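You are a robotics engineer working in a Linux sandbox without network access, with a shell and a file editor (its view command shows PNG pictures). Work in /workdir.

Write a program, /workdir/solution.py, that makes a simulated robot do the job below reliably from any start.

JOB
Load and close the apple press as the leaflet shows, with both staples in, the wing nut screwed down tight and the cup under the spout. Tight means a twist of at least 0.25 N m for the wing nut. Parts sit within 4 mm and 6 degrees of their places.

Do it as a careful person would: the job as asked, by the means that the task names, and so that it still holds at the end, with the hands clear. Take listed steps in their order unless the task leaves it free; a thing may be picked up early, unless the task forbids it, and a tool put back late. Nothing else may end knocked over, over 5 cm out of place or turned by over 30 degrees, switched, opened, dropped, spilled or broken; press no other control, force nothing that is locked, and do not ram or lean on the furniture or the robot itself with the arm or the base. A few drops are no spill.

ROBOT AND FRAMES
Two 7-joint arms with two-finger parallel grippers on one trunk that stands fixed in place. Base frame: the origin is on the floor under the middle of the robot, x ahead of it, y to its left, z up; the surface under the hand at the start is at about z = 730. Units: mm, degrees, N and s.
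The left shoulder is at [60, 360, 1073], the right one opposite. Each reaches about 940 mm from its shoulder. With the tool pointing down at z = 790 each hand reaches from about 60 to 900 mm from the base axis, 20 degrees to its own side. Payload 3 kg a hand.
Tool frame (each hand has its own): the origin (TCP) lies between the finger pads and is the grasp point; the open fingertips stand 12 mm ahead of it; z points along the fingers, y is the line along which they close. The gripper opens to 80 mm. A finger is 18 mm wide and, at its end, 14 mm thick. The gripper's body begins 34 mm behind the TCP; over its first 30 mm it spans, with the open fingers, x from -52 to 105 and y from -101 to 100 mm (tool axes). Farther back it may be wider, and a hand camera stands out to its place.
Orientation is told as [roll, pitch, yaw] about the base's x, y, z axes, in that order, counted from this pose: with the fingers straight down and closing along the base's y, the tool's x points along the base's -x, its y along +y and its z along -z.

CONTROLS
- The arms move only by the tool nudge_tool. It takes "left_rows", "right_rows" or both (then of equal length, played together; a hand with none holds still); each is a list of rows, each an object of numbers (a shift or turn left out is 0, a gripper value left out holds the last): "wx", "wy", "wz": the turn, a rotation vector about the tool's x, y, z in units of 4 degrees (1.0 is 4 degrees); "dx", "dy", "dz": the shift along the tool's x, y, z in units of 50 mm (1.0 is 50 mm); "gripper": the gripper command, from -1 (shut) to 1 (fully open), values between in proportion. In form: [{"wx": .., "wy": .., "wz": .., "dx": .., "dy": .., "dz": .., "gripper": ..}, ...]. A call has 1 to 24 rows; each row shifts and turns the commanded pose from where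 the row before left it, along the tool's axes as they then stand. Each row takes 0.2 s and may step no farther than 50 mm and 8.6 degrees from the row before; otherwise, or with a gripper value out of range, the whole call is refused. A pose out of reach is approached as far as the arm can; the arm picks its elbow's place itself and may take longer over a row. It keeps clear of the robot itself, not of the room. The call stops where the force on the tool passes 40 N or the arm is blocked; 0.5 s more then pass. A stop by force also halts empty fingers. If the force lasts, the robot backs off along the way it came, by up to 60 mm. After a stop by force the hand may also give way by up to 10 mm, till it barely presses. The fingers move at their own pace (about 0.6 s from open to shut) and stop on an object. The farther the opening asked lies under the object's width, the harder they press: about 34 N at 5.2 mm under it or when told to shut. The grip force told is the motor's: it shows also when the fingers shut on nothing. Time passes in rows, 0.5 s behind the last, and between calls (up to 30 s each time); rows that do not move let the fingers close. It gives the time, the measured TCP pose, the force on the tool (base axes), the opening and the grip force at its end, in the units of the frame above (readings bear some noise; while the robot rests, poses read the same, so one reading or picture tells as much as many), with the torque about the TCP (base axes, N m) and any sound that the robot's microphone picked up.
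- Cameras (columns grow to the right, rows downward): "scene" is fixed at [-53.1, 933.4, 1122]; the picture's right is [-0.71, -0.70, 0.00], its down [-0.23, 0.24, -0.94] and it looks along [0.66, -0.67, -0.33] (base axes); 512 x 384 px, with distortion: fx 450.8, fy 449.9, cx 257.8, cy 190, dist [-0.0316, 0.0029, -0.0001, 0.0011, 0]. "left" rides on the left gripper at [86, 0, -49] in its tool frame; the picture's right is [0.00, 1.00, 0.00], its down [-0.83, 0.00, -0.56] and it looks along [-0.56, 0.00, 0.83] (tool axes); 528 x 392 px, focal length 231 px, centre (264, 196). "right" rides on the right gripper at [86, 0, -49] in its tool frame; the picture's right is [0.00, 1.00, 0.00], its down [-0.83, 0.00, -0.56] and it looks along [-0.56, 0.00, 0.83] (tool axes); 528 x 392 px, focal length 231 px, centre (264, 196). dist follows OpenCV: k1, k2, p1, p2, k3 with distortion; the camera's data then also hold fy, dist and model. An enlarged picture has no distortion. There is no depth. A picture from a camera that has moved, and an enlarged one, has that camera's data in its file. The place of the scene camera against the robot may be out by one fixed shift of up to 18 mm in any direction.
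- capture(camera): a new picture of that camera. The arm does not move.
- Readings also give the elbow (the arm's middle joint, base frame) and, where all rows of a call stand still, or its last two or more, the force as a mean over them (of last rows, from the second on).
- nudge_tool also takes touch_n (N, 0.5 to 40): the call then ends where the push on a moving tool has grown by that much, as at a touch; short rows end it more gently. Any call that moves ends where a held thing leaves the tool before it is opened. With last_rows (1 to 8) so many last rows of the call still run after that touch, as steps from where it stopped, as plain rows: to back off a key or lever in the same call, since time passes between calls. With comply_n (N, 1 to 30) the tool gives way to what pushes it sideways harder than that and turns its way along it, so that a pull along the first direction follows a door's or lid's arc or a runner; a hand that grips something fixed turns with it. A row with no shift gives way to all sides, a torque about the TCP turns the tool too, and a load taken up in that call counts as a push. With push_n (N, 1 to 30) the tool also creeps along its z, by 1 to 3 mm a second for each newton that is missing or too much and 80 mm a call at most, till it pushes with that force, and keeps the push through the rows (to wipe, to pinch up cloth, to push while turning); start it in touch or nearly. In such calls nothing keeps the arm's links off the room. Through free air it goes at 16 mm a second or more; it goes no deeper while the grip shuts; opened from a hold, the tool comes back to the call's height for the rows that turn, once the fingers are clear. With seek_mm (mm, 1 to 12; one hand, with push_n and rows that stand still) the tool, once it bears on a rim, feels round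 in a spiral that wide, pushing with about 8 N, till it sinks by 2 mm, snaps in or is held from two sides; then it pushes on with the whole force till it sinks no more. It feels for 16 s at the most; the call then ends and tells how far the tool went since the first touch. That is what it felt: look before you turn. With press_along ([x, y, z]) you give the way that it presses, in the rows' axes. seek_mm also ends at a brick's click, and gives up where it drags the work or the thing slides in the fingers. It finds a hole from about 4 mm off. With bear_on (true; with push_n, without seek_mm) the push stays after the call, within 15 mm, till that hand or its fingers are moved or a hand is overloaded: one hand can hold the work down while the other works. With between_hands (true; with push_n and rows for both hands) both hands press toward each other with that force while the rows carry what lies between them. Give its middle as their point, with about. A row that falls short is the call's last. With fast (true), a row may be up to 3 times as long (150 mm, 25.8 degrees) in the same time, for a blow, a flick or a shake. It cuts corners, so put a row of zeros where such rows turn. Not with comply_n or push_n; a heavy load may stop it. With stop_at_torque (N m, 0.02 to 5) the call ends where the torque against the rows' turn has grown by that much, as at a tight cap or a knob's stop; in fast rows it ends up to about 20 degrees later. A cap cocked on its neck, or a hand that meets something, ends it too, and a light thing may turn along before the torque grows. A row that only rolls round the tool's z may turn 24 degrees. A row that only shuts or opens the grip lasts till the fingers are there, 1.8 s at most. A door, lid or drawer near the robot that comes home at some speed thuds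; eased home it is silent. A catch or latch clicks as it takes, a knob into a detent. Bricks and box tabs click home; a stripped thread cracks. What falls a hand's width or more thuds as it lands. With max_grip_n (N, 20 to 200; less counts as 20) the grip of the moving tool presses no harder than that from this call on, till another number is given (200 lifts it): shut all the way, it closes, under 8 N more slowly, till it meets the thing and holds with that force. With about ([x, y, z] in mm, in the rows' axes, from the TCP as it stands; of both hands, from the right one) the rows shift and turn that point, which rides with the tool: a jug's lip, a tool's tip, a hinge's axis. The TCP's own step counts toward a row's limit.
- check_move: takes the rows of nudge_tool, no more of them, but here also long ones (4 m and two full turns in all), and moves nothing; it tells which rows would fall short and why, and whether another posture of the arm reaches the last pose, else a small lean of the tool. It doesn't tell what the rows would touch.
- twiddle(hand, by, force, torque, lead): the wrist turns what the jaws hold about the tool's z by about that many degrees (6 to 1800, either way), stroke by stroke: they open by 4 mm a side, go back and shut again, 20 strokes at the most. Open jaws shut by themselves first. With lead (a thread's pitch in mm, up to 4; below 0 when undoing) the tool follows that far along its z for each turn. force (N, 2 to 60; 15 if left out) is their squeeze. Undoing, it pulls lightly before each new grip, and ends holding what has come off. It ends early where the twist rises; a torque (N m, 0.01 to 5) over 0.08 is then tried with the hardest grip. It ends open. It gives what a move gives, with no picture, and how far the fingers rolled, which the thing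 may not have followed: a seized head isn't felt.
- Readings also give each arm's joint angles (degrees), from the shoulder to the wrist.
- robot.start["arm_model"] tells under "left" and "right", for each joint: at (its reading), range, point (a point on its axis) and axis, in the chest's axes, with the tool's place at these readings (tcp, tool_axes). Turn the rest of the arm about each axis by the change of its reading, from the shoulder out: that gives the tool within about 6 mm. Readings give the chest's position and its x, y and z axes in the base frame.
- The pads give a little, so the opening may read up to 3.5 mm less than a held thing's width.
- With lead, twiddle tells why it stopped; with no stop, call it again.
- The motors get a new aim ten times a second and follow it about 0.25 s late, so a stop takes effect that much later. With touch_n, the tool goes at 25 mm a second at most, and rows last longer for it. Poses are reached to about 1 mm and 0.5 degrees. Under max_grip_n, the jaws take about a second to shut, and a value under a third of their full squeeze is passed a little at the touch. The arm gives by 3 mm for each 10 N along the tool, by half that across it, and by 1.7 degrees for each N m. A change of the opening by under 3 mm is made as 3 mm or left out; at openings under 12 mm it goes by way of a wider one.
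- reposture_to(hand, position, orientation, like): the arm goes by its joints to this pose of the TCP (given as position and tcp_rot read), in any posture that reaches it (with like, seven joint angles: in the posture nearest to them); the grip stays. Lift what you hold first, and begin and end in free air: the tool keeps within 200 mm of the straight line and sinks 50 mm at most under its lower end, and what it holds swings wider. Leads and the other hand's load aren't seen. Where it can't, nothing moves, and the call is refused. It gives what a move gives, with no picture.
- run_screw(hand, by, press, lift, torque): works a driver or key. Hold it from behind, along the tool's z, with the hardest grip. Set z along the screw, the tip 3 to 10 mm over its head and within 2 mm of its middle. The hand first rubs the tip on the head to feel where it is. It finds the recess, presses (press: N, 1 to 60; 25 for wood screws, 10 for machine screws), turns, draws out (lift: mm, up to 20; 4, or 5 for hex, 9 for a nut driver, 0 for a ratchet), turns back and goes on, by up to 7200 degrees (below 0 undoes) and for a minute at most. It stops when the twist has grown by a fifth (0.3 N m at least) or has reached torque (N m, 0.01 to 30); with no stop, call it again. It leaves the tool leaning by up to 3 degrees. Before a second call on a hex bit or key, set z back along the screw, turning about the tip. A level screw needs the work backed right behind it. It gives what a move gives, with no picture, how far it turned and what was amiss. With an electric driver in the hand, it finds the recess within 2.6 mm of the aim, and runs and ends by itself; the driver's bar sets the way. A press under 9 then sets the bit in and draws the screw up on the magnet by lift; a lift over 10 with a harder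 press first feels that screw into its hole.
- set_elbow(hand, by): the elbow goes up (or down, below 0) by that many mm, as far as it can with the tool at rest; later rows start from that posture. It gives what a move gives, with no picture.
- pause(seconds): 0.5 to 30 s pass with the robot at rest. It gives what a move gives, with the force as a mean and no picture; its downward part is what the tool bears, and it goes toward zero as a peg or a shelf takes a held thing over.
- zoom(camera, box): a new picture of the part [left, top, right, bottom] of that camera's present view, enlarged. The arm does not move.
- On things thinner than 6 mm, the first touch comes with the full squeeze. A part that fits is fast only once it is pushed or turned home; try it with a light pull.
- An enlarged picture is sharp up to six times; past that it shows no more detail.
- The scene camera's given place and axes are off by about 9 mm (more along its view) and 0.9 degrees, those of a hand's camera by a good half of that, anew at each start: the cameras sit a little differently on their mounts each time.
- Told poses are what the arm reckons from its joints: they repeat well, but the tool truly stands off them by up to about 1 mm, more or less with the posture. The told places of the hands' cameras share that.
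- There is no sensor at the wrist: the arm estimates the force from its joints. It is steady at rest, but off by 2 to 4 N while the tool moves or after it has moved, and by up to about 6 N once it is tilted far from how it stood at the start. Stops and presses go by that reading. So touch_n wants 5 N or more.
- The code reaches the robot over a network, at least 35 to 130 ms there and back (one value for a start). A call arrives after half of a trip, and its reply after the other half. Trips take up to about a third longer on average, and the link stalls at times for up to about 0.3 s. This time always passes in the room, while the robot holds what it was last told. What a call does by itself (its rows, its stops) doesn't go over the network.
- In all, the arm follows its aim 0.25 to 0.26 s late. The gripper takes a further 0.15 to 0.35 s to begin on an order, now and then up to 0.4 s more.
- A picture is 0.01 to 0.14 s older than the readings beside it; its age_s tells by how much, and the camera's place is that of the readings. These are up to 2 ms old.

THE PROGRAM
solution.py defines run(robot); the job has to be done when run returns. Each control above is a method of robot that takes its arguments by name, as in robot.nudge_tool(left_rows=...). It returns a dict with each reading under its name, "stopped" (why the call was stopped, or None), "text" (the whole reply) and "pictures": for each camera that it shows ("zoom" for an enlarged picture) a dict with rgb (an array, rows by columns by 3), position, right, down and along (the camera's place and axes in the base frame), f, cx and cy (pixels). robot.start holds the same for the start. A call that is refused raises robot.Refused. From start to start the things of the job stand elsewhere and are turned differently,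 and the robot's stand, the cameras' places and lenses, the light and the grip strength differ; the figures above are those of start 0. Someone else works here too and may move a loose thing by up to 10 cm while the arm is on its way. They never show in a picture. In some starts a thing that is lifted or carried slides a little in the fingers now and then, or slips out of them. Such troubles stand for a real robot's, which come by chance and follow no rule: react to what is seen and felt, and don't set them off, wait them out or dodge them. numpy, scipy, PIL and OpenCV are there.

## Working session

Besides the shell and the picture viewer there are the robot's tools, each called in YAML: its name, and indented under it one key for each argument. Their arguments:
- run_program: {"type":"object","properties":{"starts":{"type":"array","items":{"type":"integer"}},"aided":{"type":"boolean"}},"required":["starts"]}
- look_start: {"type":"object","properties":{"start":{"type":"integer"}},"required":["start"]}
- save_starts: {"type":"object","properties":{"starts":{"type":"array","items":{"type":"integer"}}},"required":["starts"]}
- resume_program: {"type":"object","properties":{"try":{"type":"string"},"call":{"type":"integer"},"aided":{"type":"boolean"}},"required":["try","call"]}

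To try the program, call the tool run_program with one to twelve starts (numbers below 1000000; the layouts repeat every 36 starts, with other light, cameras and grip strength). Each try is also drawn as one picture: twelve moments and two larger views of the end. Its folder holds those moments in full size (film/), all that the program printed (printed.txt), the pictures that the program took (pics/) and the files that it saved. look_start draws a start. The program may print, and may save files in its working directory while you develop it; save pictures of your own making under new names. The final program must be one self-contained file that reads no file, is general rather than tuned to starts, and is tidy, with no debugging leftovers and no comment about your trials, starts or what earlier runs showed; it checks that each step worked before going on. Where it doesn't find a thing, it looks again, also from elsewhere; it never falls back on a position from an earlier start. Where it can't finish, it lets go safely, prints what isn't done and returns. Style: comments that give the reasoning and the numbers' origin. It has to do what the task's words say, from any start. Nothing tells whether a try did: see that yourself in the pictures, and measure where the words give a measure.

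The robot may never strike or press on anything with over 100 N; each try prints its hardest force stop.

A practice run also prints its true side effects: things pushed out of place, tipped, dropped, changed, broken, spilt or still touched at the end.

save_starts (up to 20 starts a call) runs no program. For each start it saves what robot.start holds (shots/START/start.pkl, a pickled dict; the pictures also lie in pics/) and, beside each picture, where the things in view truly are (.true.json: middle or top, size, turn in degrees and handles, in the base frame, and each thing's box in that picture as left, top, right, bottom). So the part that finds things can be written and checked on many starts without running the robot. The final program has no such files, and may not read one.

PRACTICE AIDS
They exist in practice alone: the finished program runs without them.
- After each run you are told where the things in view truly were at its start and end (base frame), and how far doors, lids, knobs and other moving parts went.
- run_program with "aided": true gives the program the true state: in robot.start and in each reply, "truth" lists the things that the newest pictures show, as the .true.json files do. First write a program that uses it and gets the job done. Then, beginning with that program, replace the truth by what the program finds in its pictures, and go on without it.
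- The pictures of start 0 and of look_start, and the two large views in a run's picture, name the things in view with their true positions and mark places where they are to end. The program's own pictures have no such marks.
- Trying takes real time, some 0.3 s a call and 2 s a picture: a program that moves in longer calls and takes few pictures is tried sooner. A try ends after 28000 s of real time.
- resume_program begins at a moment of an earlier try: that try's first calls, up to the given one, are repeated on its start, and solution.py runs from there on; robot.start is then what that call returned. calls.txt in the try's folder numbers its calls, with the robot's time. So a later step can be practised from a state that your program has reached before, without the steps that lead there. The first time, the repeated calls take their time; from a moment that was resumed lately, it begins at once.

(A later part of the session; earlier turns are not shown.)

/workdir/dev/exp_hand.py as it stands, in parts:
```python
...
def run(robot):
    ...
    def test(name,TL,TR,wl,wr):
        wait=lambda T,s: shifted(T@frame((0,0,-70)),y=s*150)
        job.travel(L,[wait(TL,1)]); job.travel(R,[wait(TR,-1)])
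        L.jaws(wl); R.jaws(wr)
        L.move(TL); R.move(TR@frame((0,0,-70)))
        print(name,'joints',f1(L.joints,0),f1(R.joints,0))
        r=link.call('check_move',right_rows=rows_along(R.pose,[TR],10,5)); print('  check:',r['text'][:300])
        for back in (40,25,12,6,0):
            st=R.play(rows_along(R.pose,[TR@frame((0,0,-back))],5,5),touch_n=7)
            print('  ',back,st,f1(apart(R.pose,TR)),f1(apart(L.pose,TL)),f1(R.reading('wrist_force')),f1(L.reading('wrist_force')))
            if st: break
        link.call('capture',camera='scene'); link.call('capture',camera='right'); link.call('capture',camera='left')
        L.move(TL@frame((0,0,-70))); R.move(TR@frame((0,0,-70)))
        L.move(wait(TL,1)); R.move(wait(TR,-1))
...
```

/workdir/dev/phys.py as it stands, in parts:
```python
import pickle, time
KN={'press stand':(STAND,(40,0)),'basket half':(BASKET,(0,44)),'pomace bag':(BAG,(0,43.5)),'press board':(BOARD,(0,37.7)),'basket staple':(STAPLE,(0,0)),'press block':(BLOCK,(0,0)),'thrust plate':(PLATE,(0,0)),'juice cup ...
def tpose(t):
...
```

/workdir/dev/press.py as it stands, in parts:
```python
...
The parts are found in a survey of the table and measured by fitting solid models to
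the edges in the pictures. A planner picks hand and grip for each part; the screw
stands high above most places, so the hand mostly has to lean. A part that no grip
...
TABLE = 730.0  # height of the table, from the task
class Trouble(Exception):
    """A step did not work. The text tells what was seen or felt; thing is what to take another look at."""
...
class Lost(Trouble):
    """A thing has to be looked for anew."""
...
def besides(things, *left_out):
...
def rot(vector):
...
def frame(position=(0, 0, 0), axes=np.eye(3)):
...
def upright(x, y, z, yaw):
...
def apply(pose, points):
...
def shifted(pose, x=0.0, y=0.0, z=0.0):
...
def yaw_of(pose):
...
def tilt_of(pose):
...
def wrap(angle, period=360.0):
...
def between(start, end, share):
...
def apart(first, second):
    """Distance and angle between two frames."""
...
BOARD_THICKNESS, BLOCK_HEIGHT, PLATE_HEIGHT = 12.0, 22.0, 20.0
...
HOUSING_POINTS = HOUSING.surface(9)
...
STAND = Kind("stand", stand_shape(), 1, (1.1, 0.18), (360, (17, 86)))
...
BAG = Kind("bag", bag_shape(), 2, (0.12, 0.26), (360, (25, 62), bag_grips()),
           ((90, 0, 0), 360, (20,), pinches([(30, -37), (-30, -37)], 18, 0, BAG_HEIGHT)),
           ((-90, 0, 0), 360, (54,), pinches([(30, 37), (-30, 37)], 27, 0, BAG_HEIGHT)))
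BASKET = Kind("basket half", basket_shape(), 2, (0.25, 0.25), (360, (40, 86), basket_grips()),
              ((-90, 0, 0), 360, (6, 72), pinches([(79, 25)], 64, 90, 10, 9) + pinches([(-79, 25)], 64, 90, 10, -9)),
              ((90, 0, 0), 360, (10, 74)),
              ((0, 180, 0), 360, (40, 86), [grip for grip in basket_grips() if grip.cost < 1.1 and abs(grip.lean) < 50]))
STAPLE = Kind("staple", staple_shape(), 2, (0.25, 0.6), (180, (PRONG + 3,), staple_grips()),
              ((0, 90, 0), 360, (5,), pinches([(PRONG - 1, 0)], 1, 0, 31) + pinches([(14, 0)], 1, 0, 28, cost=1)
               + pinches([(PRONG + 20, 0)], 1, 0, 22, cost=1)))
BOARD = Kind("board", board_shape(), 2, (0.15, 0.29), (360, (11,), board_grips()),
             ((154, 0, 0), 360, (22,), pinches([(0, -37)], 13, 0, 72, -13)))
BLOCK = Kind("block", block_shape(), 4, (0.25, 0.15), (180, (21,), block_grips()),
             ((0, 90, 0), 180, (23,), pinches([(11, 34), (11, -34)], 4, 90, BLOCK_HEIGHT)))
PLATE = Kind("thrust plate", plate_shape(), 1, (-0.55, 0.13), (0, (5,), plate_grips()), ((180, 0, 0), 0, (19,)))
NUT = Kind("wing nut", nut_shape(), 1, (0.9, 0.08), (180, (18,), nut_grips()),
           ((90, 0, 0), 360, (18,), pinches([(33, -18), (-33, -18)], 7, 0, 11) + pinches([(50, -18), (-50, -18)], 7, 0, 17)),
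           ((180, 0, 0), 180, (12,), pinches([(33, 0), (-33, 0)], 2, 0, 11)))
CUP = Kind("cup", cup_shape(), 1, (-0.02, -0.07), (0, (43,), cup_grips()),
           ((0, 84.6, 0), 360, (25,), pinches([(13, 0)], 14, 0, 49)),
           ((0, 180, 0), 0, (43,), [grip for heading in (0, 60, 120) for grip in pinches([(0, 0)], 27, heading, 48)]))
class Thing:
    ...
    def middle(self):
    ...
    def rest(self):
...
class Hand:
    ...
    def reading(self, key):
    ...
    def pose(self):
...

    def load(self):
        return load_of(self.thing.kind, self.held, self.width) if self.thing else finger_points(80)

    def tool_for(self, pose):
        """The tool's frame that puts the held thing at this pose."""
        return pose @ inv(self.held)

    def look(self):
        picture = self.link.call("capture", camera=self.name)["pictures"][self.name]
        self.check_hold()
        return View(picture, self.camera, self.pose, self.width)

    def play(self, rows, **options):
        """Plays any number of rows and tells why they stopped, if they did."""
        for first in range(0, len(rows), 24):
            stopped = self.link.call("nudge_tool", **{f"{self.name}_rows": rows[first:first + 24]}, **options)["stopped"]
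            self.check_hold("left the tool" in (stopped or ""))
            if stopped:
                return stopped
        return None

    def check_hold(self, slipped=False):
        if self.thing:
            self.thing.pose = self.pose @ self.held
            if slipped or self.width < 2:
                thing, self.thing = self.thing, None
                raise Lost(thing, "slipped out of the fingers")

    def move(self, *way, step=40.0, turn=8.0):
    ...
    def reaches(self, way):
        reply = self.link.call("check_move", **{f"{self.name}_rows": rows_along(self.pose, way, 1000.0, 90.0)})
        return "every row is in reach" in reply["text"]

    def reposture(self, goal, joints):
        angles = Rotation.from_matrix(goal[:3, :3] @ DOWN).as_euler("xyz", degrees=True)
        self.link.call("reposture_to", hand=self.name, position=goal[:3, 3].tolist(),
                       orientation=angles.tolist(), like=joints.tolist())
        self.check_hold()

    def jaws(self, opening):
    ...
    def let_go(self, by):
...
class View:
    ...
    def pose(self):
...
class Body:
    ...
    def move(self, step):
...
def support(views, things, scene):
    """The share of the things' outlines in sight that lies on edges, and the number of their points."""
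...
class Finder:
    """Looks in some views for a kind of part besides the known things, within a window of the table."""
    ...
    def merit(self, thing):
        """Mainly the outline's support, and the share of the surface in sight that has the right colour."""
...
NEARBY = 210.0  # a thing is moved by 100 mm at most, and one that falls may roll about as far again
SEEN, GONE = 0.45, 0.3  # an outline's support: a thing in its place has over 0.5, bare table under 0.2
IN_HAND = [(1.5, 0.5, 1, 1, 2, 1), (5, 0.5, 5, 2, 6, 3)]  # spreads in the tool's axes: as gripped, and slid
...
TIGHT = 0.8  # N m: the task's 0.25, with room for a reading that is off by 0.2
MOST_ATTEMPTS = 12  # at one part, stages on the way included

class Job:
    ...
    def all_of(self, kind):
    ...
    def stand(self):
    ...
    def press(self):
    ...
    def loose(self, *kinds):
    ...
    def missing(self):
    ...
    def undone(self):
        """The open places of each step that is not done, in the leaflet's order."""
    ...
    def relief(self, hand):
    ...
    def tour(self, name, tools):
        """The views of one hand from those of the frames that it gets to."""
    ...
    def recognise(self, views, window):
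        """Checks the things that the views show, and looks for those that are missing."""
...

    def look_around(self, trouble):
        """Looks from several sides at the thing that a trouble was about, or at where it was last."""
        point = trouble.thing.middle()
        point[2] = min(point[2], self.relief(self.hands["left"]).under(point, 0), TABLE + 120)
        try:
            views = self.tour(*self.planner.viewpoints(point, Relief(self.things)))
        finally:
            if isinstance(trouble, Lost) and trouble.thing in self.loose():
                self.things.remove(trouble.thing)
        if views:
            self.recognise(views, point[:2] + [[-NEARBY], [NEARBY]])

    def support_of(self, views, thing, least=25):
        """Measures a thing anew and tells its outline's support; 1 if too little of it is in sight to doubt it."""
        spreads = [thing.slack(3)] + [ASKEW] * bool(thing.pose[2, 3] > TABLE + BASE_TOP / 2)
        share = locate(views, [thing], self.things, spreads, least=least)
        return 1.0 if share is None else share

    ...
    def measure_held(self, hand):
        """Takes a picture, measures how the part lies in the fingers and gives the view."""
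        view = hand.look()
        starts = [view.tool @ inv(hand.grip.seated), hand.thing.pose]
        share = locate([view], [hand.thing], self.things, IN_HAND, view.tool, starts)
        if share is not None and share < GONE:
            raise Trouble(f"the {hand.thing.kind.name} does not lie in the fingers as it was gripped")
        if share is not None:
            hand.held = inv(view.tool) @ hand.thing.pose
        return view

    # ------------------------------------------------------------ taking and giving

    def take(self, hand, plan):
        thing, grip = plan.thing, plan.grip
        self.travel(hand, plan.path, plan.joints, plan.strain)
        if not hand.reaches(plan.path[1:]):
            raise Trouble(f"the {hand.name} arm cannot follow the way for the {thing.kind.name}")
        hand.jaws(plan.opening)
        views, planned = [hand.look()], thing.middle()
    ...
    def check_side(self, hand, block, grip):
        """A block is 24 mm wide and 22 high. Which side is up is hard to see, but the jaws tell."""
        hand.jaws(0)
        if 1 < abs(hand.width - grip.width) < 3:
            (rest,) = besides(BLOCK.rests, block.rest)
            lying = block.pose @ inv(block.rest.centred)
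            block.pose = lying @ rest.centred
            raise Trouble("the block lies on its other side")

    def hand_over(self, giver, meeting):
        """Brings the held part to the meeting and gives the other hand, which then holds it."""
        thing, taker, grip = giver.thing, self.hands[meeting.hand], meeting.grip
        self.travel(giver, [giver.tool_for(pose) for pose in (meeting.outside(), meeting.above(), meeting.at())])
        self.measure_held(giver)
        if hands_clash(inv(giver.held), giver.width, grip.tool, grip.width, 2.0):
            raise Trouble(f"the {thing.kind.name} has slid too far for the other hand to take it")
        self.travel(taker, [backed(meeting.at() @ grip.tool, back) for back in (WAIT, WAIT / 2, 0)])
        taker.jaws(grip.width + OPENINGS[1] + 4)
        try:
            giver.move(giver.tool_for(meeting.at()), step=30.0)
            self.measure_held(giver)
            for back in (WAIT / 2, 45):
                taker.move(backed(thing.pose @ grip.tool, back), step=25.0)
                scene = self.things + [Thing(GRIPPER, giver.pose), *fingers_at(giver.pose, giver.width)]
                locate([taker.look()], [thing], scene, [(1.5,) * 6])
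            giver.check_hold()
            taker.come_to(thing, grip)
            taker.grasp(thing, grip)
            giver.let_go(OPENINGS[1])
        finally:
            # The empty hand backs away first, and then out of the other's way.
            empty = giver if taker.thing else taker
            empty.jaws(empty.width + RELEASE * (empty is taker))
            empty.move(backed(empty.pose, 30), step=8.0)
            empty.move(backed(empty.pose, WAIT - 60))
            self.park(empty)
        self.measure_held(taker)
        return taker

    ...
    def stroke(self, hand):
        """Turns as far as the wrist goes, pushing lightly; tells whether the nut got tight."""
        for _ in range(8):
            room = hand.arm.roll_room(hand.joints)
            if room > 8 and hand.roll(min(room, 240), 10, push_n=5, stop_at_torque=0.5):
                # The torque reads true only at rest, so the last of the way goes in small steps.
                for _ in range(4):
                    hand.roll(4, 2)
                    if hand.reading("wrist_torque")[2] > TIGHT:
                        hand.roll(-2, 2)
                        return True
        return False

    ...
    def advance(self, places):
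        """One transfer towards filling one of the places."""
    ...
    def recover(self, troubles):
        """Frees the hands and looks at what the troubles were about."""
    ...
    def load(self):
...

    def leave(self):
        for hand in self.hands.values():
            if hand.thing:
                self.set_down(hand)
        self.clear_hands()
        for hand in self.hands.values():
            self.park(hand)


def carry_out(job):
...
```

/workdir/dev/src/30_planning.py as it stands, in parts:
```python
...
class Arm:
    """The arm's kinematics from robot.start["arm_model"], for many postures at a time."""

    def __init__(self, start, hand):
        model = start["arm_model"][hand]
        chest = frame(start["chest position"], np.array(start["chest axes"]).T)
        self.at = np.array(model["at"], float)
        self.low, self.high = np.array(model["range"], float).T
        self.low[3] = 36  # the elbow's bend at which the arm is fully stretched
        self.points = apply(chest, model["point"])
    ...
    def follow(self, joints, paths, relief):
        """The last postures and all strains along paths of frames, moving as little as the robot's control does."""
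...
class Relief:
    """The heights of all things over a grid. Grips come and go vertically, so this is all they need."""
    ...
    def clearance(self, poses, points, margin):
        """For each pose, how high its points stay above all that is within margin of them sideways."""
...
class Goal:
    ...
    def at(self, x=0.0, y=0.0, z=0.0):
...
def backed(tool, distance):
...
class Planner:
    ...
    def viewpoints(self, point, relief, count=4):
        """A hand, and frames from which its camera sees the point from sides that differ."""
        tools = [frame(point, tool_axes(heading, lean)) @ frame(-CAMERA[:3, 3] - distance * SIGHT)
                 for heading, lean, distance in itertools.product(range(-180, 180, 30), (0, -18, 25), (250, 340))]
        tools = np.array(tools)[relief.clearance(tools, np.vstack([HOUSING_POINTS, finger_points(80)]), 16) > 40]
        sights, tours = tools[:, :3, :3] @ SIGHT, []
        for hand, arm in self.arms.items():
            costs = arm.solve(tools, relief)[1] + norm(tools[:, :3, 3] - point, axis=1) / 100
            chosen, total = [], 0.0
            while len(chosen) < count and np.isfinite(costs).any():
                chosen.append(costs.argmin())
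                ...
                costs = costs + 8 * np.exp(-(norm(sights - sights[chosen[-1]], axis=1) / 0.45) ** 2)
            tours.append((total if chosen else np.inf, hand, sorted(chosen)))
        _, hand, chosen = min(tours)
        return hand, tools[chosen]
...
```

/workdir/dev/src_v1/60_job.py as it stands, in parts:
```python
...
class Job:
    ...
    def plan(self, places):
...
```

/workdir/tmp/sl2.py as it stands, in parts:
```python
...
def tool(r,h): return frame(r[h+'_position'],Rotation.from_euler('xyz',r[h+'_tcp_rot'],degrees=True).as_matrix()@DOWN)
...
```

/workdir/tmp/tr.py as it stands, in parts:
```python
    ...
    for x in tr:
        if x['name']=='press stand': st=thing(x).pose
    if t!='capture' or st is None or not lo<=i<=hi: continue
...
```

```bash
cd /workdir; export OMP_NUM_THREADS=1 OPENBLAS_NUM_THREADS=1
python3 - <<'E'
p='dev/src/60_job.py'; s=open(p).read()
def rep(a,b):
    global s
    assert s.count(a)==1,(s.count(a),a)
    s=s.replace(a,b)
old=s[s.index('    def look_around('):s.index('    def support_of(')]
rep(old,'''    def look_around(self, trouble):
        """Looks from several sides at the thing that a trouble was about, or at where it was last."""
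        thing, others = trouble.thing, besides(self.things, trouble.thing)
        lost = isinstance(trouble, Lost) and thing in self.loose()
        if lost:
            # The hand keeps clear of where it would have come down.
            thing.pose = shifted(thing.pose, z=-max(Relief(others).clearance([thing.pose], thing.kind.points, 0)[0], 0))
        try:
            views = self.tour(*self.planner.viewpoints(thing.middle(), Relief(self.things)))
        finally:
            self.things = others if lost else self.things
        if views:
            self.recognise(views, thing.middle()[:2] + [[-NEARBY], [NEARBY]])

''')
old=s[s.index('        starts = [view.tool @ inv(hand.grip.seated)'):s.index('    # ------------------------------------------------------------ taking and giving')]
rep(old,'''        thing, last = hand.thing, hand.thing.pose
        thing.pose = view.tool @ inv(hand.grip.seated)
        share = locate([view], [thing], self.things, IN_HAND, view.tool, [thing.pose, last])
        if share is not None and share < GONE:
            raise Trouble(f"the {thing.kind.name} does not lie in the fingers as it was gripped")
        hand.held = inv(view.tool) @ thing.pose
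        return view

''')
rep('''        if 1 < abs(hand.width - grip.width) < 3:
            (rest,) = besides(BLOCK.rests, block.rest)
            lying = block.pose @ inv(block.rest.centred)
            block.pose = lying @ rest.centred
''','''        if abs(hand.width - (24 + BLOCK_HEIGHT - grip.width)) < 0.8:
            (rest,) = besides(BLOCK.rests, block.rest)
            block.pose = block.pose @ inv(block.rest.centred) @ rest.centred
''')
rep('''                taker.move(backed(thing.pose @ grip.tool, back), step=25.0)
''','''                taker.move(backed(thing.pose @ grip.tool, back), step=25.0)
                giver.check_hold()
''')
rep('''            giver.check_hold()
            taker.come_to''','''            taker.come_to''')
old=s[s.index('    def load(self):'):s.index('    def leave(self):')]
rep(old,'''    def load(self):
        troubles, attempts = [], Counter()
        while self.undone():
            places = self.undone()[0]
            kind = places[0].kind
            attempts[tuple(places)] += 1
            if attempts[tuple(places)] > MOST_ATTEMPTS:
                raise Trouble(f"the {kind.name} does not get into its place")
            if not troubles and not (self.all_of(STAND) and self.loose(kind)):
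                raise Trouble(f"the {(kind if self.all_of(STAND) else STAND).name} is not to be seen")
            try:
                if troubles:
                    self.recover(troubles)
                else:
                    self.advance(places)
            except Trouble as trouble:
                print(f"Looking again: {trouble}.")
                troubles.append(trouble)

''')
rep("MOST_ATTEMPTS = 12  # at one part, stages on the way included","MOST_ATTEMPTS = 18  # for one part: transfers, stages on the way, and recoveries")
open(p,'w').write(s)
p='dev/src/30_planning.py'; s=open(p).read()
rep("hand, sorted(chosen)))","hand, sorted(set(chosen))))")
open(p,'w').write(s)
E
cat > dev/dev.py <<'E'


# ======================================================= DEV ONLY
import pickle, traceback, time
KN={'press stand':(STAND,(40,0)),'basket half':(BASKET,(0,44)),'pomace bag':(BAG,(0,43.5)),'press board':(BOARD,(0,37.7)),'basket staple':(STAPLE,(0,0)),'press block':(BLOCK,(0,0)),'thrust plate':(PLATE,(0,0)),'juice cup':(CUP,(0,0)),'wing nut':(NUT,(0,0))}
LOG=[]; NOTES=[]; LINES=[]; MARKS=[]
DROPS={}   # kind name -> list of (height, shift, tilt) used on successive takes of upright parts
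def f1(v,n=1): return np.round(np.array(v,float),n).tolist()
def say(*a): LINES.append(' '.join(map(str,(len(LOG),)+a)))
_print=print
def print(*a): say('PRINT',*a); _print(len(LOG),*[str(x).replace('Looking again: the ','> ').replace(' out of the fingers','')[:900] for x in a])
class LogLink(Link):
    truth=None
    def call(self,tool,**a):
        r=super().call(tool,**a); d=dict(r)
        if d.get('pictures'):
            d['pictures']={k:{**v,'rgb':cv2.imencode('.jpg',v['rgb'],[1,97,cv2.IMWRITE_JPEG_SAMPLING_FACTOR,cv2.IMWRITE_JPEG_SAMPLING_FACTOR_444])[1]} for k,v in d['pictures'].items()} if tool=='capture' else {}
        LOG.append((tool,a,d))
        if tool=='capture': self.truth=r.get('truth')
        if r.get('stopped') and 'by as much as was asked' not in r['stopped']: say('      stopped:',r['stopped'][:130])
        if tool=='check_move' and 'every row is in reach' not in r['text']: say('      check:',r['text'][:300])
        if tool=='reposture_to': say('      reposture',a['hand'],'LOADED' if JOB[0].hands[a['hand']].thing else '')
        for line in r['text'].split('\n'):
            if 'sound' in line.lower() or 'heard' in line.lower(): say('      ',line)
        return r
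JOB=[None]
def terr(thing):
    tr=JOB[0].hands['left'].link.truth or []
    c=[t for t in tr if t['name'] in KN and KN[t['name']][0] is thing.kind]
    if not c: return ''
    m=apply(thing.pose,(*KN[c[0]['name']][1],thing.kind.shape.middle[2])); t=min(c,key=lambda t:norm(t['centre']-m))
    return f"err {f1(m-t['centre'])} {round(wrap(yaw_of(thing.pose)-t['yaw'],thing.kind.upright.period or 1e-9),1)} tilt {round(tilt_of(thing.pose),1)}/{t['tilt']}"
_locate=locate
def locate(views,things,scene,spreads,pivot=None,starts=None,least=25):
    thing=things[0]; p=thing.pose; m=thing.middle(); r=_locate(views,things,scene,spreads,pivot,starts,least); tag='held' if spreads is IN_HAND else 'loc'
    if pivot is not None or thing.kind is JOB[0].kind or (r is not None and r<0.5):
        say('    ',tag,thing.kind.name,r and round(r,2),support(views,things,scene)[1],'by',f1(thing.middle()-m),round(apart(p,thing.pose)[1],1),terr(thing))
    return r
_look=Hand.look
def look(self):
    v=_look(self); NOTES.append((len(LOG),self.name,self.pose,self.width,self.camera.pose.copy(),self.camera.tint,[(t.kind.name,t.pose.copy(),bool(t.place)) for t in JOB[0].things])); v.note=len(NOTES)-1; return v
Hand.look=look
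_lower=Hand.lower
def lower(self,pose,fall=0.0):
    r=_lower(self,pose,fall); say('     lower',r,f1(self.pose[:3,3]-self.tool_for(pose)[:3,3]),'w',self.width,'F',f1(self.reading('wrist_force')))
    if not r: print('high',self.thing.kind.name)
    return r
Hand.lower=lower
_grasp=Hand.grasp
def grasp(self,thing,grip):
    off=apart(self.pose,thing.pose@grip.tool)[0]; _grasp(self,thing,grip); say('     grasp',self.name,'w',self.width,'of',round(grip.width,1),'off',round(off,1),'F',f1(self.reading('wrist_force')))
Hand.grasp=grasp
_find=Finder.find
def find(self,seats=(),fallen=False):
    t=time.time(); r=_find(self,seats,fallen)
    MARKS.append((len(LOG),[v.note for v in self.views],self.kind.name,[(t.kind.name,t.pose.copy(),bool(t.place)) for t in self.known],JOB[0].table,self.window,list(seats),fallen))
    if fallen or len(r)<self.kind.count: say('   find',self.kind.name,round(time.time()-t),'s',[(round(self.merit(t),2),t.kind.rests.index(t.rest),f1(t.middle(),0),terr(t)) for t in r])
    return r
Finder.find=find
class DevJob(Job):
    kind=None
    def transfer(self,plan):
        g=plan.grip; self.kind=plan.thing.kind; go=plan.goal
        say('==',self.kind.name,'rest',self.kind.rests.index(g.rest),plan.hand,'lean',g.lean,'roll',g.roll,'skew',round(g.skew),'cost',round(plan.cost,1),'place' if go.place else f'MEET z{go.at()[2,3]-TABLE:.0f} lean {go.grip.lean} {"place" if go.onward else "TABLE"}' if isinstance(go,Meeting) else 'TABLE',f1(plan.thing.middle(),0),'grip',f1(g.tool[:3,3],0),'t',self.hands['left'].link.readings['time_s'])
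        try: return super().transfer(plan)
        finally: self.kind=None
    def take(self,hand,plan):
        super().take(hand,plan)
        drops=DROPS.get(plan.thing.kind.name)
        if drops and plan.grip.rest is plan.thing.kind.upright:
            d=drops.pop(0)
            if d:
                rng=np.random.default_rng(int(abs(hand.pose[0,3])*10)); height,share,tilt=d
                way=plan.path[2:-2]; k=int(share*(len(way)-1)); tool=shifted(way[k] if share else hand.pose,z=height)
                if share: hand.move(*way[:k+1],step=30.)
                hand.move(tool)
                for _ in range(30):
                    a=rng.uniform(0,6.28); t=frame(tool[:3,3],rot([tilt*np.cos(a),tilt*np.sin(a),0])@tool[:3,:3])
                    if not tilt or (self.relief(hand).clearance([t,between(tool,t,.5)],np.vstack([HOUSING_POINTS,hand.load()]),6).min()>8 and hand.reaches([t]) and np.isfinite(hand.arm.follow(hand.joints,[[between(tool,t,k/4) for k in range(5)]],self.relief(hand))[1]).all()): hand.move(t); break
                thing=hand.thing; hand.let_go(35); hand.jaws(0); hand.play([{}]*3)
                raise Lost(thing,'was DROPPED')
    def pin(self,hand,goal,view,aside):
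        r=super().pin(hand,goal,view,aside); say('     pin',r,[terr(b) for b in self.all_of(BASKET)])
        if not r: print('pin miss')
        return r
    def misfit(self,thing,place):
        r=super().misfit(thing,place)
        if r<4: say('     misfit',thing.kind.name,round(r,2))
        return r
    def stroke(self,hand):
        r=super().stroke(hand); say('     stroke',r,f1(apply(inv(self.stand.pose),hand.pose[:3,3])),'w',hand.width,'F',f1(hand.reading('wrist_force')),'T',hand.reading('wrist_torque')[2]); return r
    def survey(self):
        say('survey'); super().survey(); say('missing',[k.name for k in self.missing()])
    def look_around(self,trouble):
        say('look around',trouble.thing.kind.name,f1(trouble.thing.middle(),0)); super().look_around(trouble); say('missing',[k.name for k in self.missing()])
def run(robot):
    JOB[0]=job=DevJob(LogLink(robot))
    try: carry_out(job)
    except Exception: print(traceback.format_exc()[-900:])
    finally:
        open('dev.txt','w').write('\n'.join(LINES)+'\n'); pickle.dump((LOG,NOTES,robot.start['arm_model'],MARKS),open('log.pkl','wb'))
E
cat > dev/cfg.py <<'E'
DROPS.update({'bag':[(40,0,50)],'basket half':[(50,0,45)],'staple':[(0,0,0),(10,0.3,0)],'board':[(60,0,50)],'block':[(50,0,50)],'thrust plate':[(20,0,0)],'wing nut':[(60,0,50)],'cup':[(50,0,50)]})
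E
cat > dev/build.sh <<'E'
#!/bin/bash
cd /workdir; cat dev/src/*.py > dev/press.py; cat dev/press.py "$@" > solution.py; python3 -m py_compile solution.py
E
./dev/build.sh dev/dev.py dev/cfg.py
(timeout 550 python3 tmp/p1.py $(seq 0 17) > tmp/o1.txt 2>&1 &); timeout 550 python3 tmp/p1.py $(seq 18 35) > tmp/o2.txt 2>&1; sleep 15; cat tmp/o1.txt tmp/o2.txt | grep -E "\[|Error|File|/[1-9][0-9]" | cut -c1-260; wc -l tmp/o1.txt tmp/o2.txt
```

```text
24 17 33 bag:l-15/1 bag:l45~/10>T bag:l15/2 bas:l45/3 bas:l45/5 sta:l0/0 sta:l20/2 boa:l0/1 boa:r-20/4>T boa:l35/1 blo:l20/2 blo:l20/2 blo:l20/1 blo:l20/1 thr:l0/0 win:r0/4>T win:l0/0 cup:l-21/4
33 17 39 bag:l-30~/7>T bag:l-25/2 bag:l30~/17>T bag:l25/2 bas:l52/3 bas:l45/5 sta:l0/0 sta:l20/1 boa:l0/0 boa:r20/4>T boa:l0/1 blo:l35/2 blo:r35/2 blo:l20/2 blo:l20/3 thr:r-20/1 win:r0/3>T win:l0/0 cup:l-21/2
  18 tmp/o1.txt
  18 tmp/o2.txt
  36 total
```

run_program:
  starts: [3]
  aided: true

```text
start 3: the program ran to its end; ended at 1674 s after 981 calls; force stops 0; side effects: none; picture: runs/021_start3/film.png
truly, at the start (base frame, mm): press stand middle [405.0, 205.0, 854.0], turned 171.0 degrees; basket half middle [409.0, 539.0, 774.0], turned -81.0 degrees; pomace bag middle [876.0, 292.0, 767.0], turned -150.0 degrees; press board middle [643.0, -98.0, 744.0], turned -99.0 degrees; basket staple middle [677.0, 644.0, 764.0], turned -96.0 degrees; press block middle [385.0, -64.0, 741.0], turned 169.0 degrees; press block middle [671.0, -249.0, 741.0], turned 137.0 degrees; basket half middle [594.0, 468.0, 774.0], turned -115.0 degrees; pomace bag middle [792.0, 487.0, 767.0], turned 94.0 degrees; press board middle [764.0, -52.0, 744.0], turned -88.0 degrees; basket staple middle [615.0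, 651.0, 764.0], turned -96.0 degrees; press block middle [625.0, 99.0, 741.0], turned -175.0 degrees; press block middle [385.0, -220.0, 741.0], turned 164.0 degrees; thrust plate middle [551.0, -292.0, 740.0], turned 153.0 degrees; juice cup middle [590.0, 786.0, 752.0], turned 38.0 degrees; wing nut middle [769.0, -270.0, 745.0], turned -82.0 degrees
truly, at the end (base frame, mm): press stand middle [405.0, 205.0, 854.0], turned 171.0 degrees; basket half middle [438.0, 156.0, 850.0], turned 172.0 degrees; press board middle [440.0, 163.0, 898.0], turned 172.0 degrees; basket staple middle [351.0, 213.0, 880.0], turned -9.0 degrees; press block middle [405.0, 204.0, 907.0], turned 171.0 degrees; press block middle [440.0, 169.0, 929.0], turned 82.0 degrees; basket half middle [451.0, 242.0, 850.0], turned -8.0 degrees; pomace bag middle [437.0, 157.0, 847.0], turned 172.0 degrees; press board middle [451.0, 237.0, 898.0], turned -8.0 degrees; basket staple middle [539.0, 185.0, 880.0], turned 171.0 degrees; press block middle [450.0, 229.0, 929.0], turned -99.0 degrees; press block middle [485.0, 195.0, 907.0], turned 172.0 degrees; thrust plate middle [444.0, 199.0, 950.0], turned 143.0 degrees; juice cup middle [590.0, 786.0, 752.0], turned 38.0 degrees; wing nut middle [800.0, -184.0, 748.0], turned -91.0 degrees
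66 > bag was DROPPED.
144 > bag seems to be off its place.
189 > basket half was DROPPED.
286 > staple was DROPPED.
322 > staple was DROPPED.
464 > board was DROPPED.
570 > block was DROPPED.
695 > block lies on its other side.
754 > thrust plate was DROPPED.
819 > wing nut was DROPPED.
837 Looking again: no grip brings the wing nut to its place.
854 Looking again: no grip brings the wing nut to its place.
871 Looking again: no grip brings the wing nut to its place.
889 Looking again: no grip brings the wing nut to its place.
906 Looking again: no grip brings the wing nut to its place.
923 Looking again: no grip brings the wing nut to its place.
940 Looking again: no grip brings the wing nut to its place.
958 Looking again: no grip brings the wing nut to its place.
975 Giving up: the wing nut does not get into its place.
981 Not done, since these are not in place: wing nut, cup.
```

```bash
cd /workdir; grep -vE "^[0-9]+ +(held|loc|grasp|misfit|lower True)" runs/021_start3/dev.txt | cut -c1-200 | head -120
```

```text
2 survey
46 missing []
46 == bag rest 0 left lean 25 roll 0.0 skew 0 cost 1.6 place [795.0, 486.0, 767.0] grip [-26.0, 42.0, 61.0] t 77.8
64        heard: thud
66 PRINT Looking again: the bag was DROPPED.
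69 look around bag [799.0, 492.0, 870.0]
83    find bag 13 s [(np.float64(1.13), 0, [814.0, 540.0, 767.0], 'err [1.2, 0.5, 0.0] -0.1 tilt 0.0/0')]
83 missing []
83 == bag rest 0 left lean 15 roll 0.0 skew 0 cost 1.8 place [814.0, 540.0, 767.0] grip [-26.0, 42.0, 60.0] t 157.9
113 == bag rest 0 left lean 25 roll 0.0 skew 0 cost 1.9 place [879.0, 290.0, 767.0] grip [26.0, 42.0, 61.0] t 213.6
144 PRINT Looking again: the bag seems to be off its place.
147 look around bag [451.0, 243.0, 848.0]
165 missing []
165 == basket half rest 0 left lean 52 roll 0.0 skew 0 cost 3.4 place [595.0, 469.0, 774.0] grip [22.0, 76.0, 87.0] t 294.2
189 PRINT Looking again: the basket half was DROPPED.
192 look around basket half [607.0, 427.0, 851.0]
206    find basket half 54 s [(np.float64(1.01), 0, [575.0, 379.0, 774.0], 'err [1.1, -1.1, -0.1] -0.2 tilt 0.0/0')]
206 missing []
206 == basket half rest 0 left lean 45 roll 0.0 skew 0 cost 3.7 place [410.0, 538.0, 774.0] grip [-22.0, 76.0, 88.0] t 359.0
235 == basket half rest 0 left lean 45 roll 0.0 skew 0 cost 5.5 place [576.0, 380.0, 774.0] grip [-59.0, 53.0, 88.0] t 423.0
266 == staple rest 0 left lean 0 roll 0.0 skew 0 cost 0.4 place [678.0, 644.0, 764.0] grip [-2.0, 0.0, 53.0] t 458.6
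286 PRINT Looking again: the staple was DROPPED.
289 look around staple [679.0, 643.0, 804.0]
302    find staple 3 s [(np.float64(0.91), 0, [679.0, 644.0, 764.0], 'err [1.1, -0.3, 0.0] 0.7 tilt 0.0/0')]
302 missing []
302 == staple rest 0 left lean 0 roll 0.0 skew 0 cost 0.4 place [679.0, 644.0, 764.0] grip [2.0, 0.0, 53.0] t 509.3
320        heard: thud
322 PRINT Looking again: the staple was DROPPED.
325 look around staple [647.0, 528.0, 874.0]
338    find staple 4 s [(np.float64(0.78), 1, [692.0, 506.0, 734.0], 'err [1.4, -1.0, -0.5] -0.2 tilt 90.0/92')]
338 missing []
338 == staple rest 0 left lean 0 roll 0.0 skew 0 cost 0.6 place [617.0, 651.0, 764.0] grip [0.0, 0.0, 58.0] t 567.8
370      pin True ['err [1.2, -0.1, -0.1] 0.2 tilt 0.0/0', 'err [1.3, 0.3, -0.1] -0.1 tilt 0.0/0']
375 == staple rest 1 left lean 0 roll 0 skew 0 cost 2.3 MEET z147 lean 0 place [692.0, 506.0, 734.0] grip [-10.0, 0.0, 29.0] t 625.9
433      pin True ['err [-1.2, -0.3, -0.1] -0.2 tilt 0.0/0', 'err [-0.1, 0.6, -0.1] 0.1 tilt 0.0/0']
438 == board rest 0 left lean 0 roll 0.0 skew 0 cost 0.8 place [644.0, -101.0, 744.0] grip [0.0, 41.0, 26.0] t 712.9
443       reposture left 
458       check: left hand would fall short: row 1 (row 1: the arm is stretched; short by 1.0 mm and 27.0 degrees; no clear posture reaches the last pose from here)
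459       check: left hand would fall short: row 1 (row 1: the arm is stretched; short by 1.0 mm and 20.0 degrees; no clear posture reaches the last pose from here; it does with the tool turned by [-3
464 PRINT Looking again: the board was DROPPED.
467 look around board [653.0, -94.0, 846.0]
469       reposture left 
473       reposture right 
485    find board 8 s [(np.float64(1.07), 0, [674.0, -51.0, 742.0], 'err [1.1, 0.4, -1.9] 0.3 tilt 0.4/0')]
485 missing []
485 == board rest 0 right lean 0 roll 0.0 skew 0 cost 1.1 place [765.0, -52.0, 744.0] grip [0.0, 41.0, 26.0] t 805.7
515 == board rest 0 left lean 0 roll 0.0 skew 0 cost 0.8 place [673.0, -51.0, 742.0] grip [0.0, 41.0, 26.0] t 853.3
517       reposture right 
547 == block rest 0 left lean 45 roll 0.0 skew 0 cost 2.2 place [626.0, 99.0, 741.0] grip [0.0, -14.0, 18.0] t 902.2
549       reposture left 
570 PRINT Looking again: the block was DROPPED.
573 look around block [619.0, 91.0, 827.0]
587    find block 7 s [(np.float64(1.08), 1, [603.0, 49.0, 740.0], 'err [1.1, -1.2, -0.8] 0.2 tilt 87.9/0')]
587 missing []
587 == block rest 0 left lean -20 roll 0.0 skew 0 cost 2.6 place [386.0, -221.0, 741.0] grip [0.0, -26.0, 17.0] t 966.0
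619 == block rest 0 right lean 20 roll 0.0 skew 0 cost 2.3 place [385.0, -65.0, 741.0] grip [0.0, -26.0, 17.0] t 1017.6
653 == block rest 0 right lean 20 roll 0.0 skew 0 cost 1.4 place [672.0, -252.0, 741.0] grip [0.0, -26.0, 17.0] t 1062.8
683 == block rest 1 right lean 0 roll 0 skew 0 cost 2.8 MEET z167 lean -20 place [603.0, 49.0, 740.0] grip [-4.0, 34.0, 11.0] t 1105.2
695 PRINT Looking again: the block lies on its other side.
698 == block rest 0 left lean 20 roll 0.0 skew 0 cost 1.3 place [602.0, 51.0, 740.0] grip [0.0, 26.0, 17.0] t 1129.5
732 == thrust plate rest 0 right lean 0 roll 0.0 skew 0 cost 0.3 place [551.0, -292.0, 740.0] grip [0.0, 0.0, 20.0] t 1173.7
754 PRINT Looking again: the thrust plate was DROPPED.
757 look around thrust plate [552.0, -290.0, 800.0]
771    find thrust plate 3 s [(np.float64(1.11), 0, [552.0, -291.0, 738.0], 'err [0.8, 0.5, -2.0] 0.0 tilt 0.2/0')]
771 missing []
771 == thrust plate rest 0 right lean 0 roll 0.0 skew 0 cost 0.3 place [552.0, -291.0, 738.0] grip [0.0, 0.0, 20.0] t 1237.5
798 == wing nut rest 0 right lean 0 roll 0 skew 0 cost 1.9 place [771.0, -270.0, 745.0] grip [0.0, 0.0, 30.0] t 1276.8
814       check: right hand would fall short: row 1 (row 1: the arm is stretched; short by 1.0 mm and 10.0 degrees; no clear posture reaches the last pose from here; it does with the tool turned by [1
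819 PRINT Looking again: the wing nut was DROPPED.
822 look around wing nut [776.0, -258.0, 851.0]
837    find wing nut 16 s [(np.float64(0.96), 1, [802.0, -183.0, 746.0], 'err [2.1, 1.3, -1.7] 8.3 tilt 89.5/90')]
837 missing []
837 PRINT Looking again: no grip brings the wing nut to its place.
840 look around wing nut [802.0, -183.0, 746.0]
854 missing []
854 PRINT Looking again: no grip brings the wing nut to its place.
857 look around wing nut [802.0, -183.0, 746.0]
860       reposture right 
871 missing []
871 PRINT Looking again: no grip brings the wing nut to its place.
874 look around wing nut [802.0, -183.0, 746.0]
877       reposture right 
887       reposture right 
889 missing []
889 PRINT Looking again: no grip brings the wing nut to its place.
892 look around wing nut [802.0, -183.0, 746.0]
906 missing []
906 PRINT Looking again: no grip brings the wing nut to its place.
909 look around wing nut [802.0, -183.0, 746.0]
923 missing []
923 PRINT Looking again: no grip brings the wing nut to its place.
926 look around wing nut [802.0, -183.0, 746.0]
929       reposture right 
940 missing []
940 PRINT Looking again: no grip brings the wing nut to its place.
943 look around wing nut [802.0, -183.0, 747.0]
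956       reposture right 
958 missing []
958 PRINT Looking again: no grip brings the wing nut to its place.
961 look around wing nut [802.0, -183.0, 746.0]
975 missing []
975 PRINT Giving up: the wing nut does not get into its place.
981 PRINT Not done, since these are not in place: wing nut, cup.
```

View /workdir/runs/021_start3/film.png

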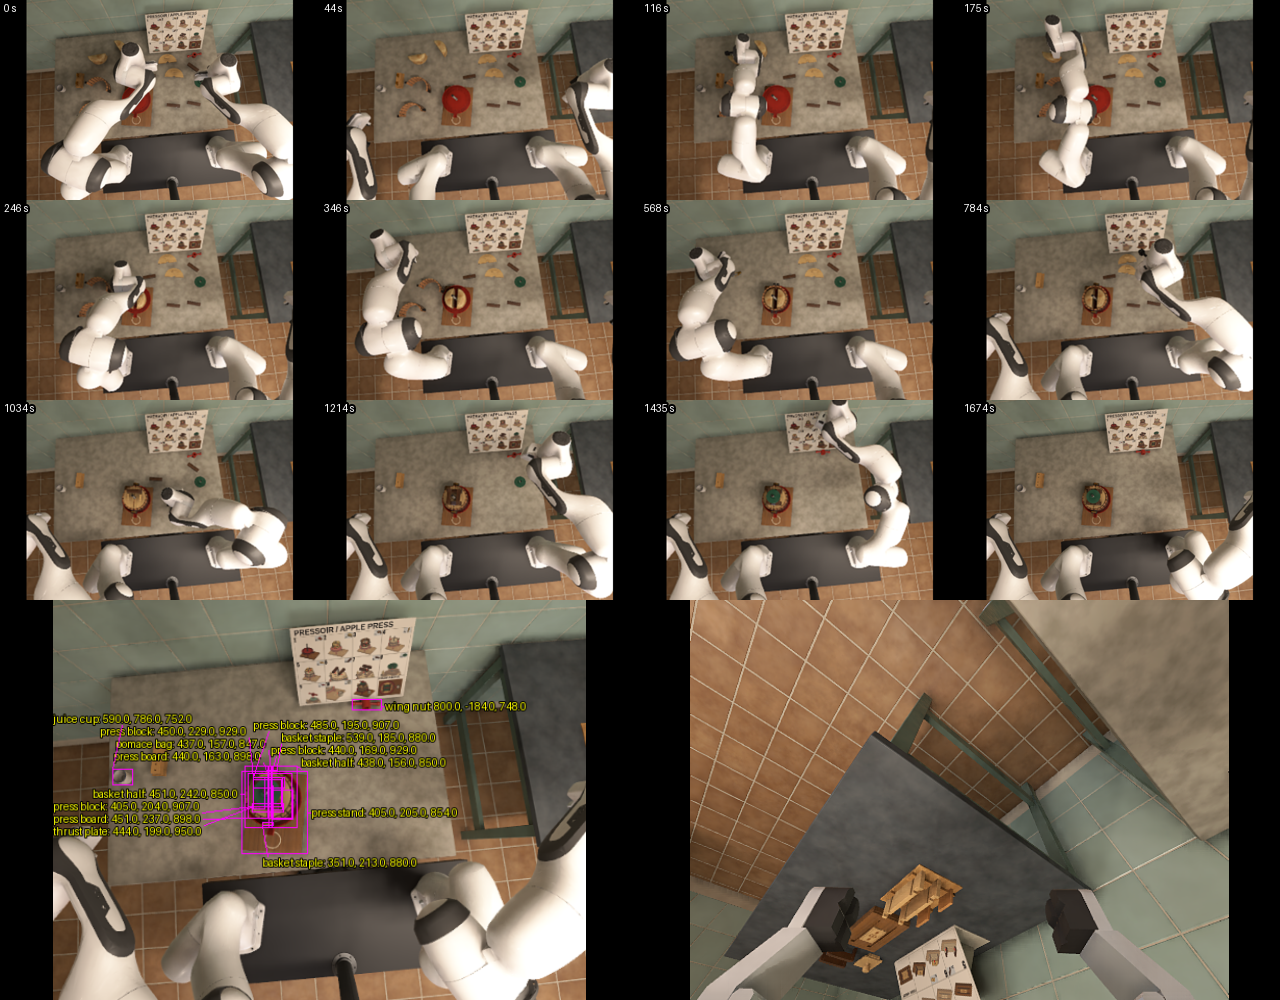

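```bash
cd /workdir; awk '$1>=113 && $1<=165' runs/021_start3/dev.txt | cut -c1-170; awk '$1>=375 && $1<=438' runs/021_start3/dev.txt | cut -c1-170; grep -E "misfit" runs/021_start3/dev.txt | awk '{printf "%s %s; ", $3,$NF}'
```

```text
113      loc stand 0.88 533 by [-0.2, -0.2, -0.0] 0.1 err [0.7, -0.7, -0.3] 0.5 tilt 0.0/0
113      loc bag 0.88 417 by [-1.7, -1.3, 0.8] 3.2 err [0.4, -2.8, 0.8] -0.4 tilt 3.2/0
113      misfit bag 0.8
113 == bag rest 0 left lean 25 roll 0.0 skew 0 cost 1.9 place [879.0, 290.0, 767.0] grip [26.0, 42.0, 61.0] t 213.6
119      loc bag 0.85 180 by [-1.6, 2.9, 0.0] 0.1 err [1.2, 0.3, 0.0] -0.1 tilt 0.0/0
125      loc bag 0.6 227 by [-0.2, 0.2, 0.0] 0.0 err [1.0, 0.5, 0.0] -0.1 tilt 0.0/0
126      grasp left w 55.8 of 55.0 off 1.1 F [1.0, 0.8, 1.1]
128      held bag 0.87 183 by [-1.3, -1.0, 1.2] 0.5 err [0.0, -1.4, 1.2] -0.3 tilt 0.5/0
132      held bag 0.86 184 by [2.5, -0.5, 1.0] 0.9 err [2.5, 0.4, 0.7] -0.1 tilt 1.2/1
132      loc stand 0.67 165 by [-0.1, -0.1, -0.0] 0.0 err [0.7, -0.8, -0.3] 0.5 tilt 0.0/0
134      held bag 0.88 183 by [2.8, -0.0, 2.0] 0.9 err [2.2, 0.0, 0.8] 0.4 tilt 0.6/1
134      loc stand 0.7 199 by [0.2, 0.2, -0.0] 0.0 err [0.8, -0.5, -0.3] 0.5 tilt 0.0/0
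139      lower True [0.6, 1.1, 1.7] w 55.8 F [-0.1, 0.1, -2.2]
144      loc stand 0.7 703 by [-0.1, 0.1, -0.0] 0.0 err [0.8, -0.5, -0.3] 0.6 tilt 0.0/0
144      loc bag 0.92 400 by [-0.3, 1.9, 0.8] 4.5 err [1.5, 1.5, 0.8] 0.0 tilt 4.5/0
144      misfit bag 1.01
144 PRINT Looking again: the bag seems to be off its place.
147 look around bag [451.0, 243.0, 848.0]
165      loc stand 0.65 1626 by [-0.6, 0.9, -0.0] 0.1 err [0.2, 0.4, -0.3] 0.5 tilt 0.0/0
165      misfit bag 1.07
165      misfit bag 0.97
165 missing []
165 == basket half rest 0 left lean 52 roll 0.0 skew 0 cost 3.4 place [595.0, 469.0, 774.0] grip [22.0, 76.0, 87.0] t 294.2
375      loc stand 0.66 1510 by [-0.2, 0.1, 0.0] 0.4 err [1.2, -0.1, -0.3] 0.2 tilt 0.0/0
375      loc staple 0.73 228 by [0.5, -1.2, 0.0] 1.3 err [0.5, -0.0, -0.0] 1.0 tilt 0.0/0
375      misfit staple 0.39
375 == staple rest 1 left lean 0 roll 0 skew 0 cost 2.3 MEET z147 lean 0 place [692.0, 506.0, 734.0] grip [-10.0, 0.0, 29.0] t 625.9
381      loc staple 0.76 157 by [0.3, 0.4, 0.0] 0.3 err [1.8, -0.6, -0.5] -0.5 tilt 90.0/92
387      loc staple 0.5 181 by [0.2, -1.9, 0.0] 0.6 err [1.9, -2.4, -0.5] 0.2 tilt 90.0/92
388      grasp left w 31.4 of 31 off 0.5 F [-0.7, 0.8, 6.5]
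390      held staple 0.69 144 by [0.5, -0.1, 1.4] 1.6 err [1.7, -0.3, 1.1] -8.5 tilt 91.8/93
394      held staple 0.66 142 by [0.7, 1.1, 1.2] 1.7 err [0.5, -0.2, 1.1] 8.7 tilt 46.6/48
399      held staple 0.66 143 by [0.6, 1.3, 0.8] 1.8 err [1.1, 0.5, 0.4] 9.7 tilt 47.1/48
401      loc staple 0.69 79 by [-0.1, -0.3, -0.2] 0.3 err [0.8, 0.3, 0.1] 9.8 tilt 47.0/48
403      loc staple 0.75 123 by [0.1, 0.2, -0.3] 0.6 err [1.2, 0.9, 0.0] 9.8 tilt 46.6/48
408      grasp right w 21.4 of 22 off 1.4 F [-3.0, 0.0, -0.1]
416      held staple 0.67 153 by [0.1, -1.3, -0.6] 0.6 err [0.7, 0.3, 0.1] 8.9 tilt 45.9/48
420      held staple 0.71 156 by [0.5, -0.0, 0.5] 0.1 err [-1.3, 0.0, 0.0] 0.0 tilt 0.5/2
420      loc stand 0.53 839 by [-1.1, 0.4, 0.0] 0.0 err [0.1, 0.3, -0.3] 0.3 tilt 0.0/0
422      held staple 0.71 155 by [1.4, 0.1, 0.2] 1.1 err [-0.2, 0.8, -0.4] 0.5 tilt 1.0/1
422      loc stand 0.52 856 by [0.0, 0.2, 0.0] 0.0 err [0.1, 0.5, -0.3] 0.3 tilt 0.0/0
433      lower True [0.5, 0.3, -0.4] w 21.4 F [2.0, 0.7, 1.8]
433      pin True ['err [-1.2, -0.3, -0.1] -0.2 tilt 0.0/0', 'err [-0.1, 0.6, -0.1] 0.1 tilt 0.0/0']
438      loc stand 0.68 1711 by [-0.2, 0.1, 0.0] 0.1 err [-0.1, 0.5, -0.3] 0.4 tilt 0.0/0
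438      loc staple 0.73 180 by [0.1, -0.2, -0.4] 0.3 err [-0.2, 0.6, -0.4] 0.3 tilt 0.3/0
438      misfit staple 0.2
438 == board rest 0 left lean 0 roll 0.0 skew 0 cost 0.8 place [644.0, -101.0, 744.0] grip [0.0, 41.0, 26.0] t 712.9
bag 0.8; bag 1.01; bag 1.07; bag 0.97; bag 1.09; bag 1.07; basket 0.54; basket 0.4; basket 0.54; basket 0.65; basket 0.6; basket 0.75; staple 0.39; staple 0.2; staple 0.39; staple 0.2; board 0.42; board 0.31; board 0.35; board 0.74; block 0.31; block 0.39; block 0.48; block 0.21; block 0.48; block 0.21; thrust 0.67; thrust 0.67; thrust 0.67; thrust 0.67; thrust 0.67; thrust 0.67; thrust 0.67; thrust 0.67; thrust 0.67; thrust 0.67; 
```

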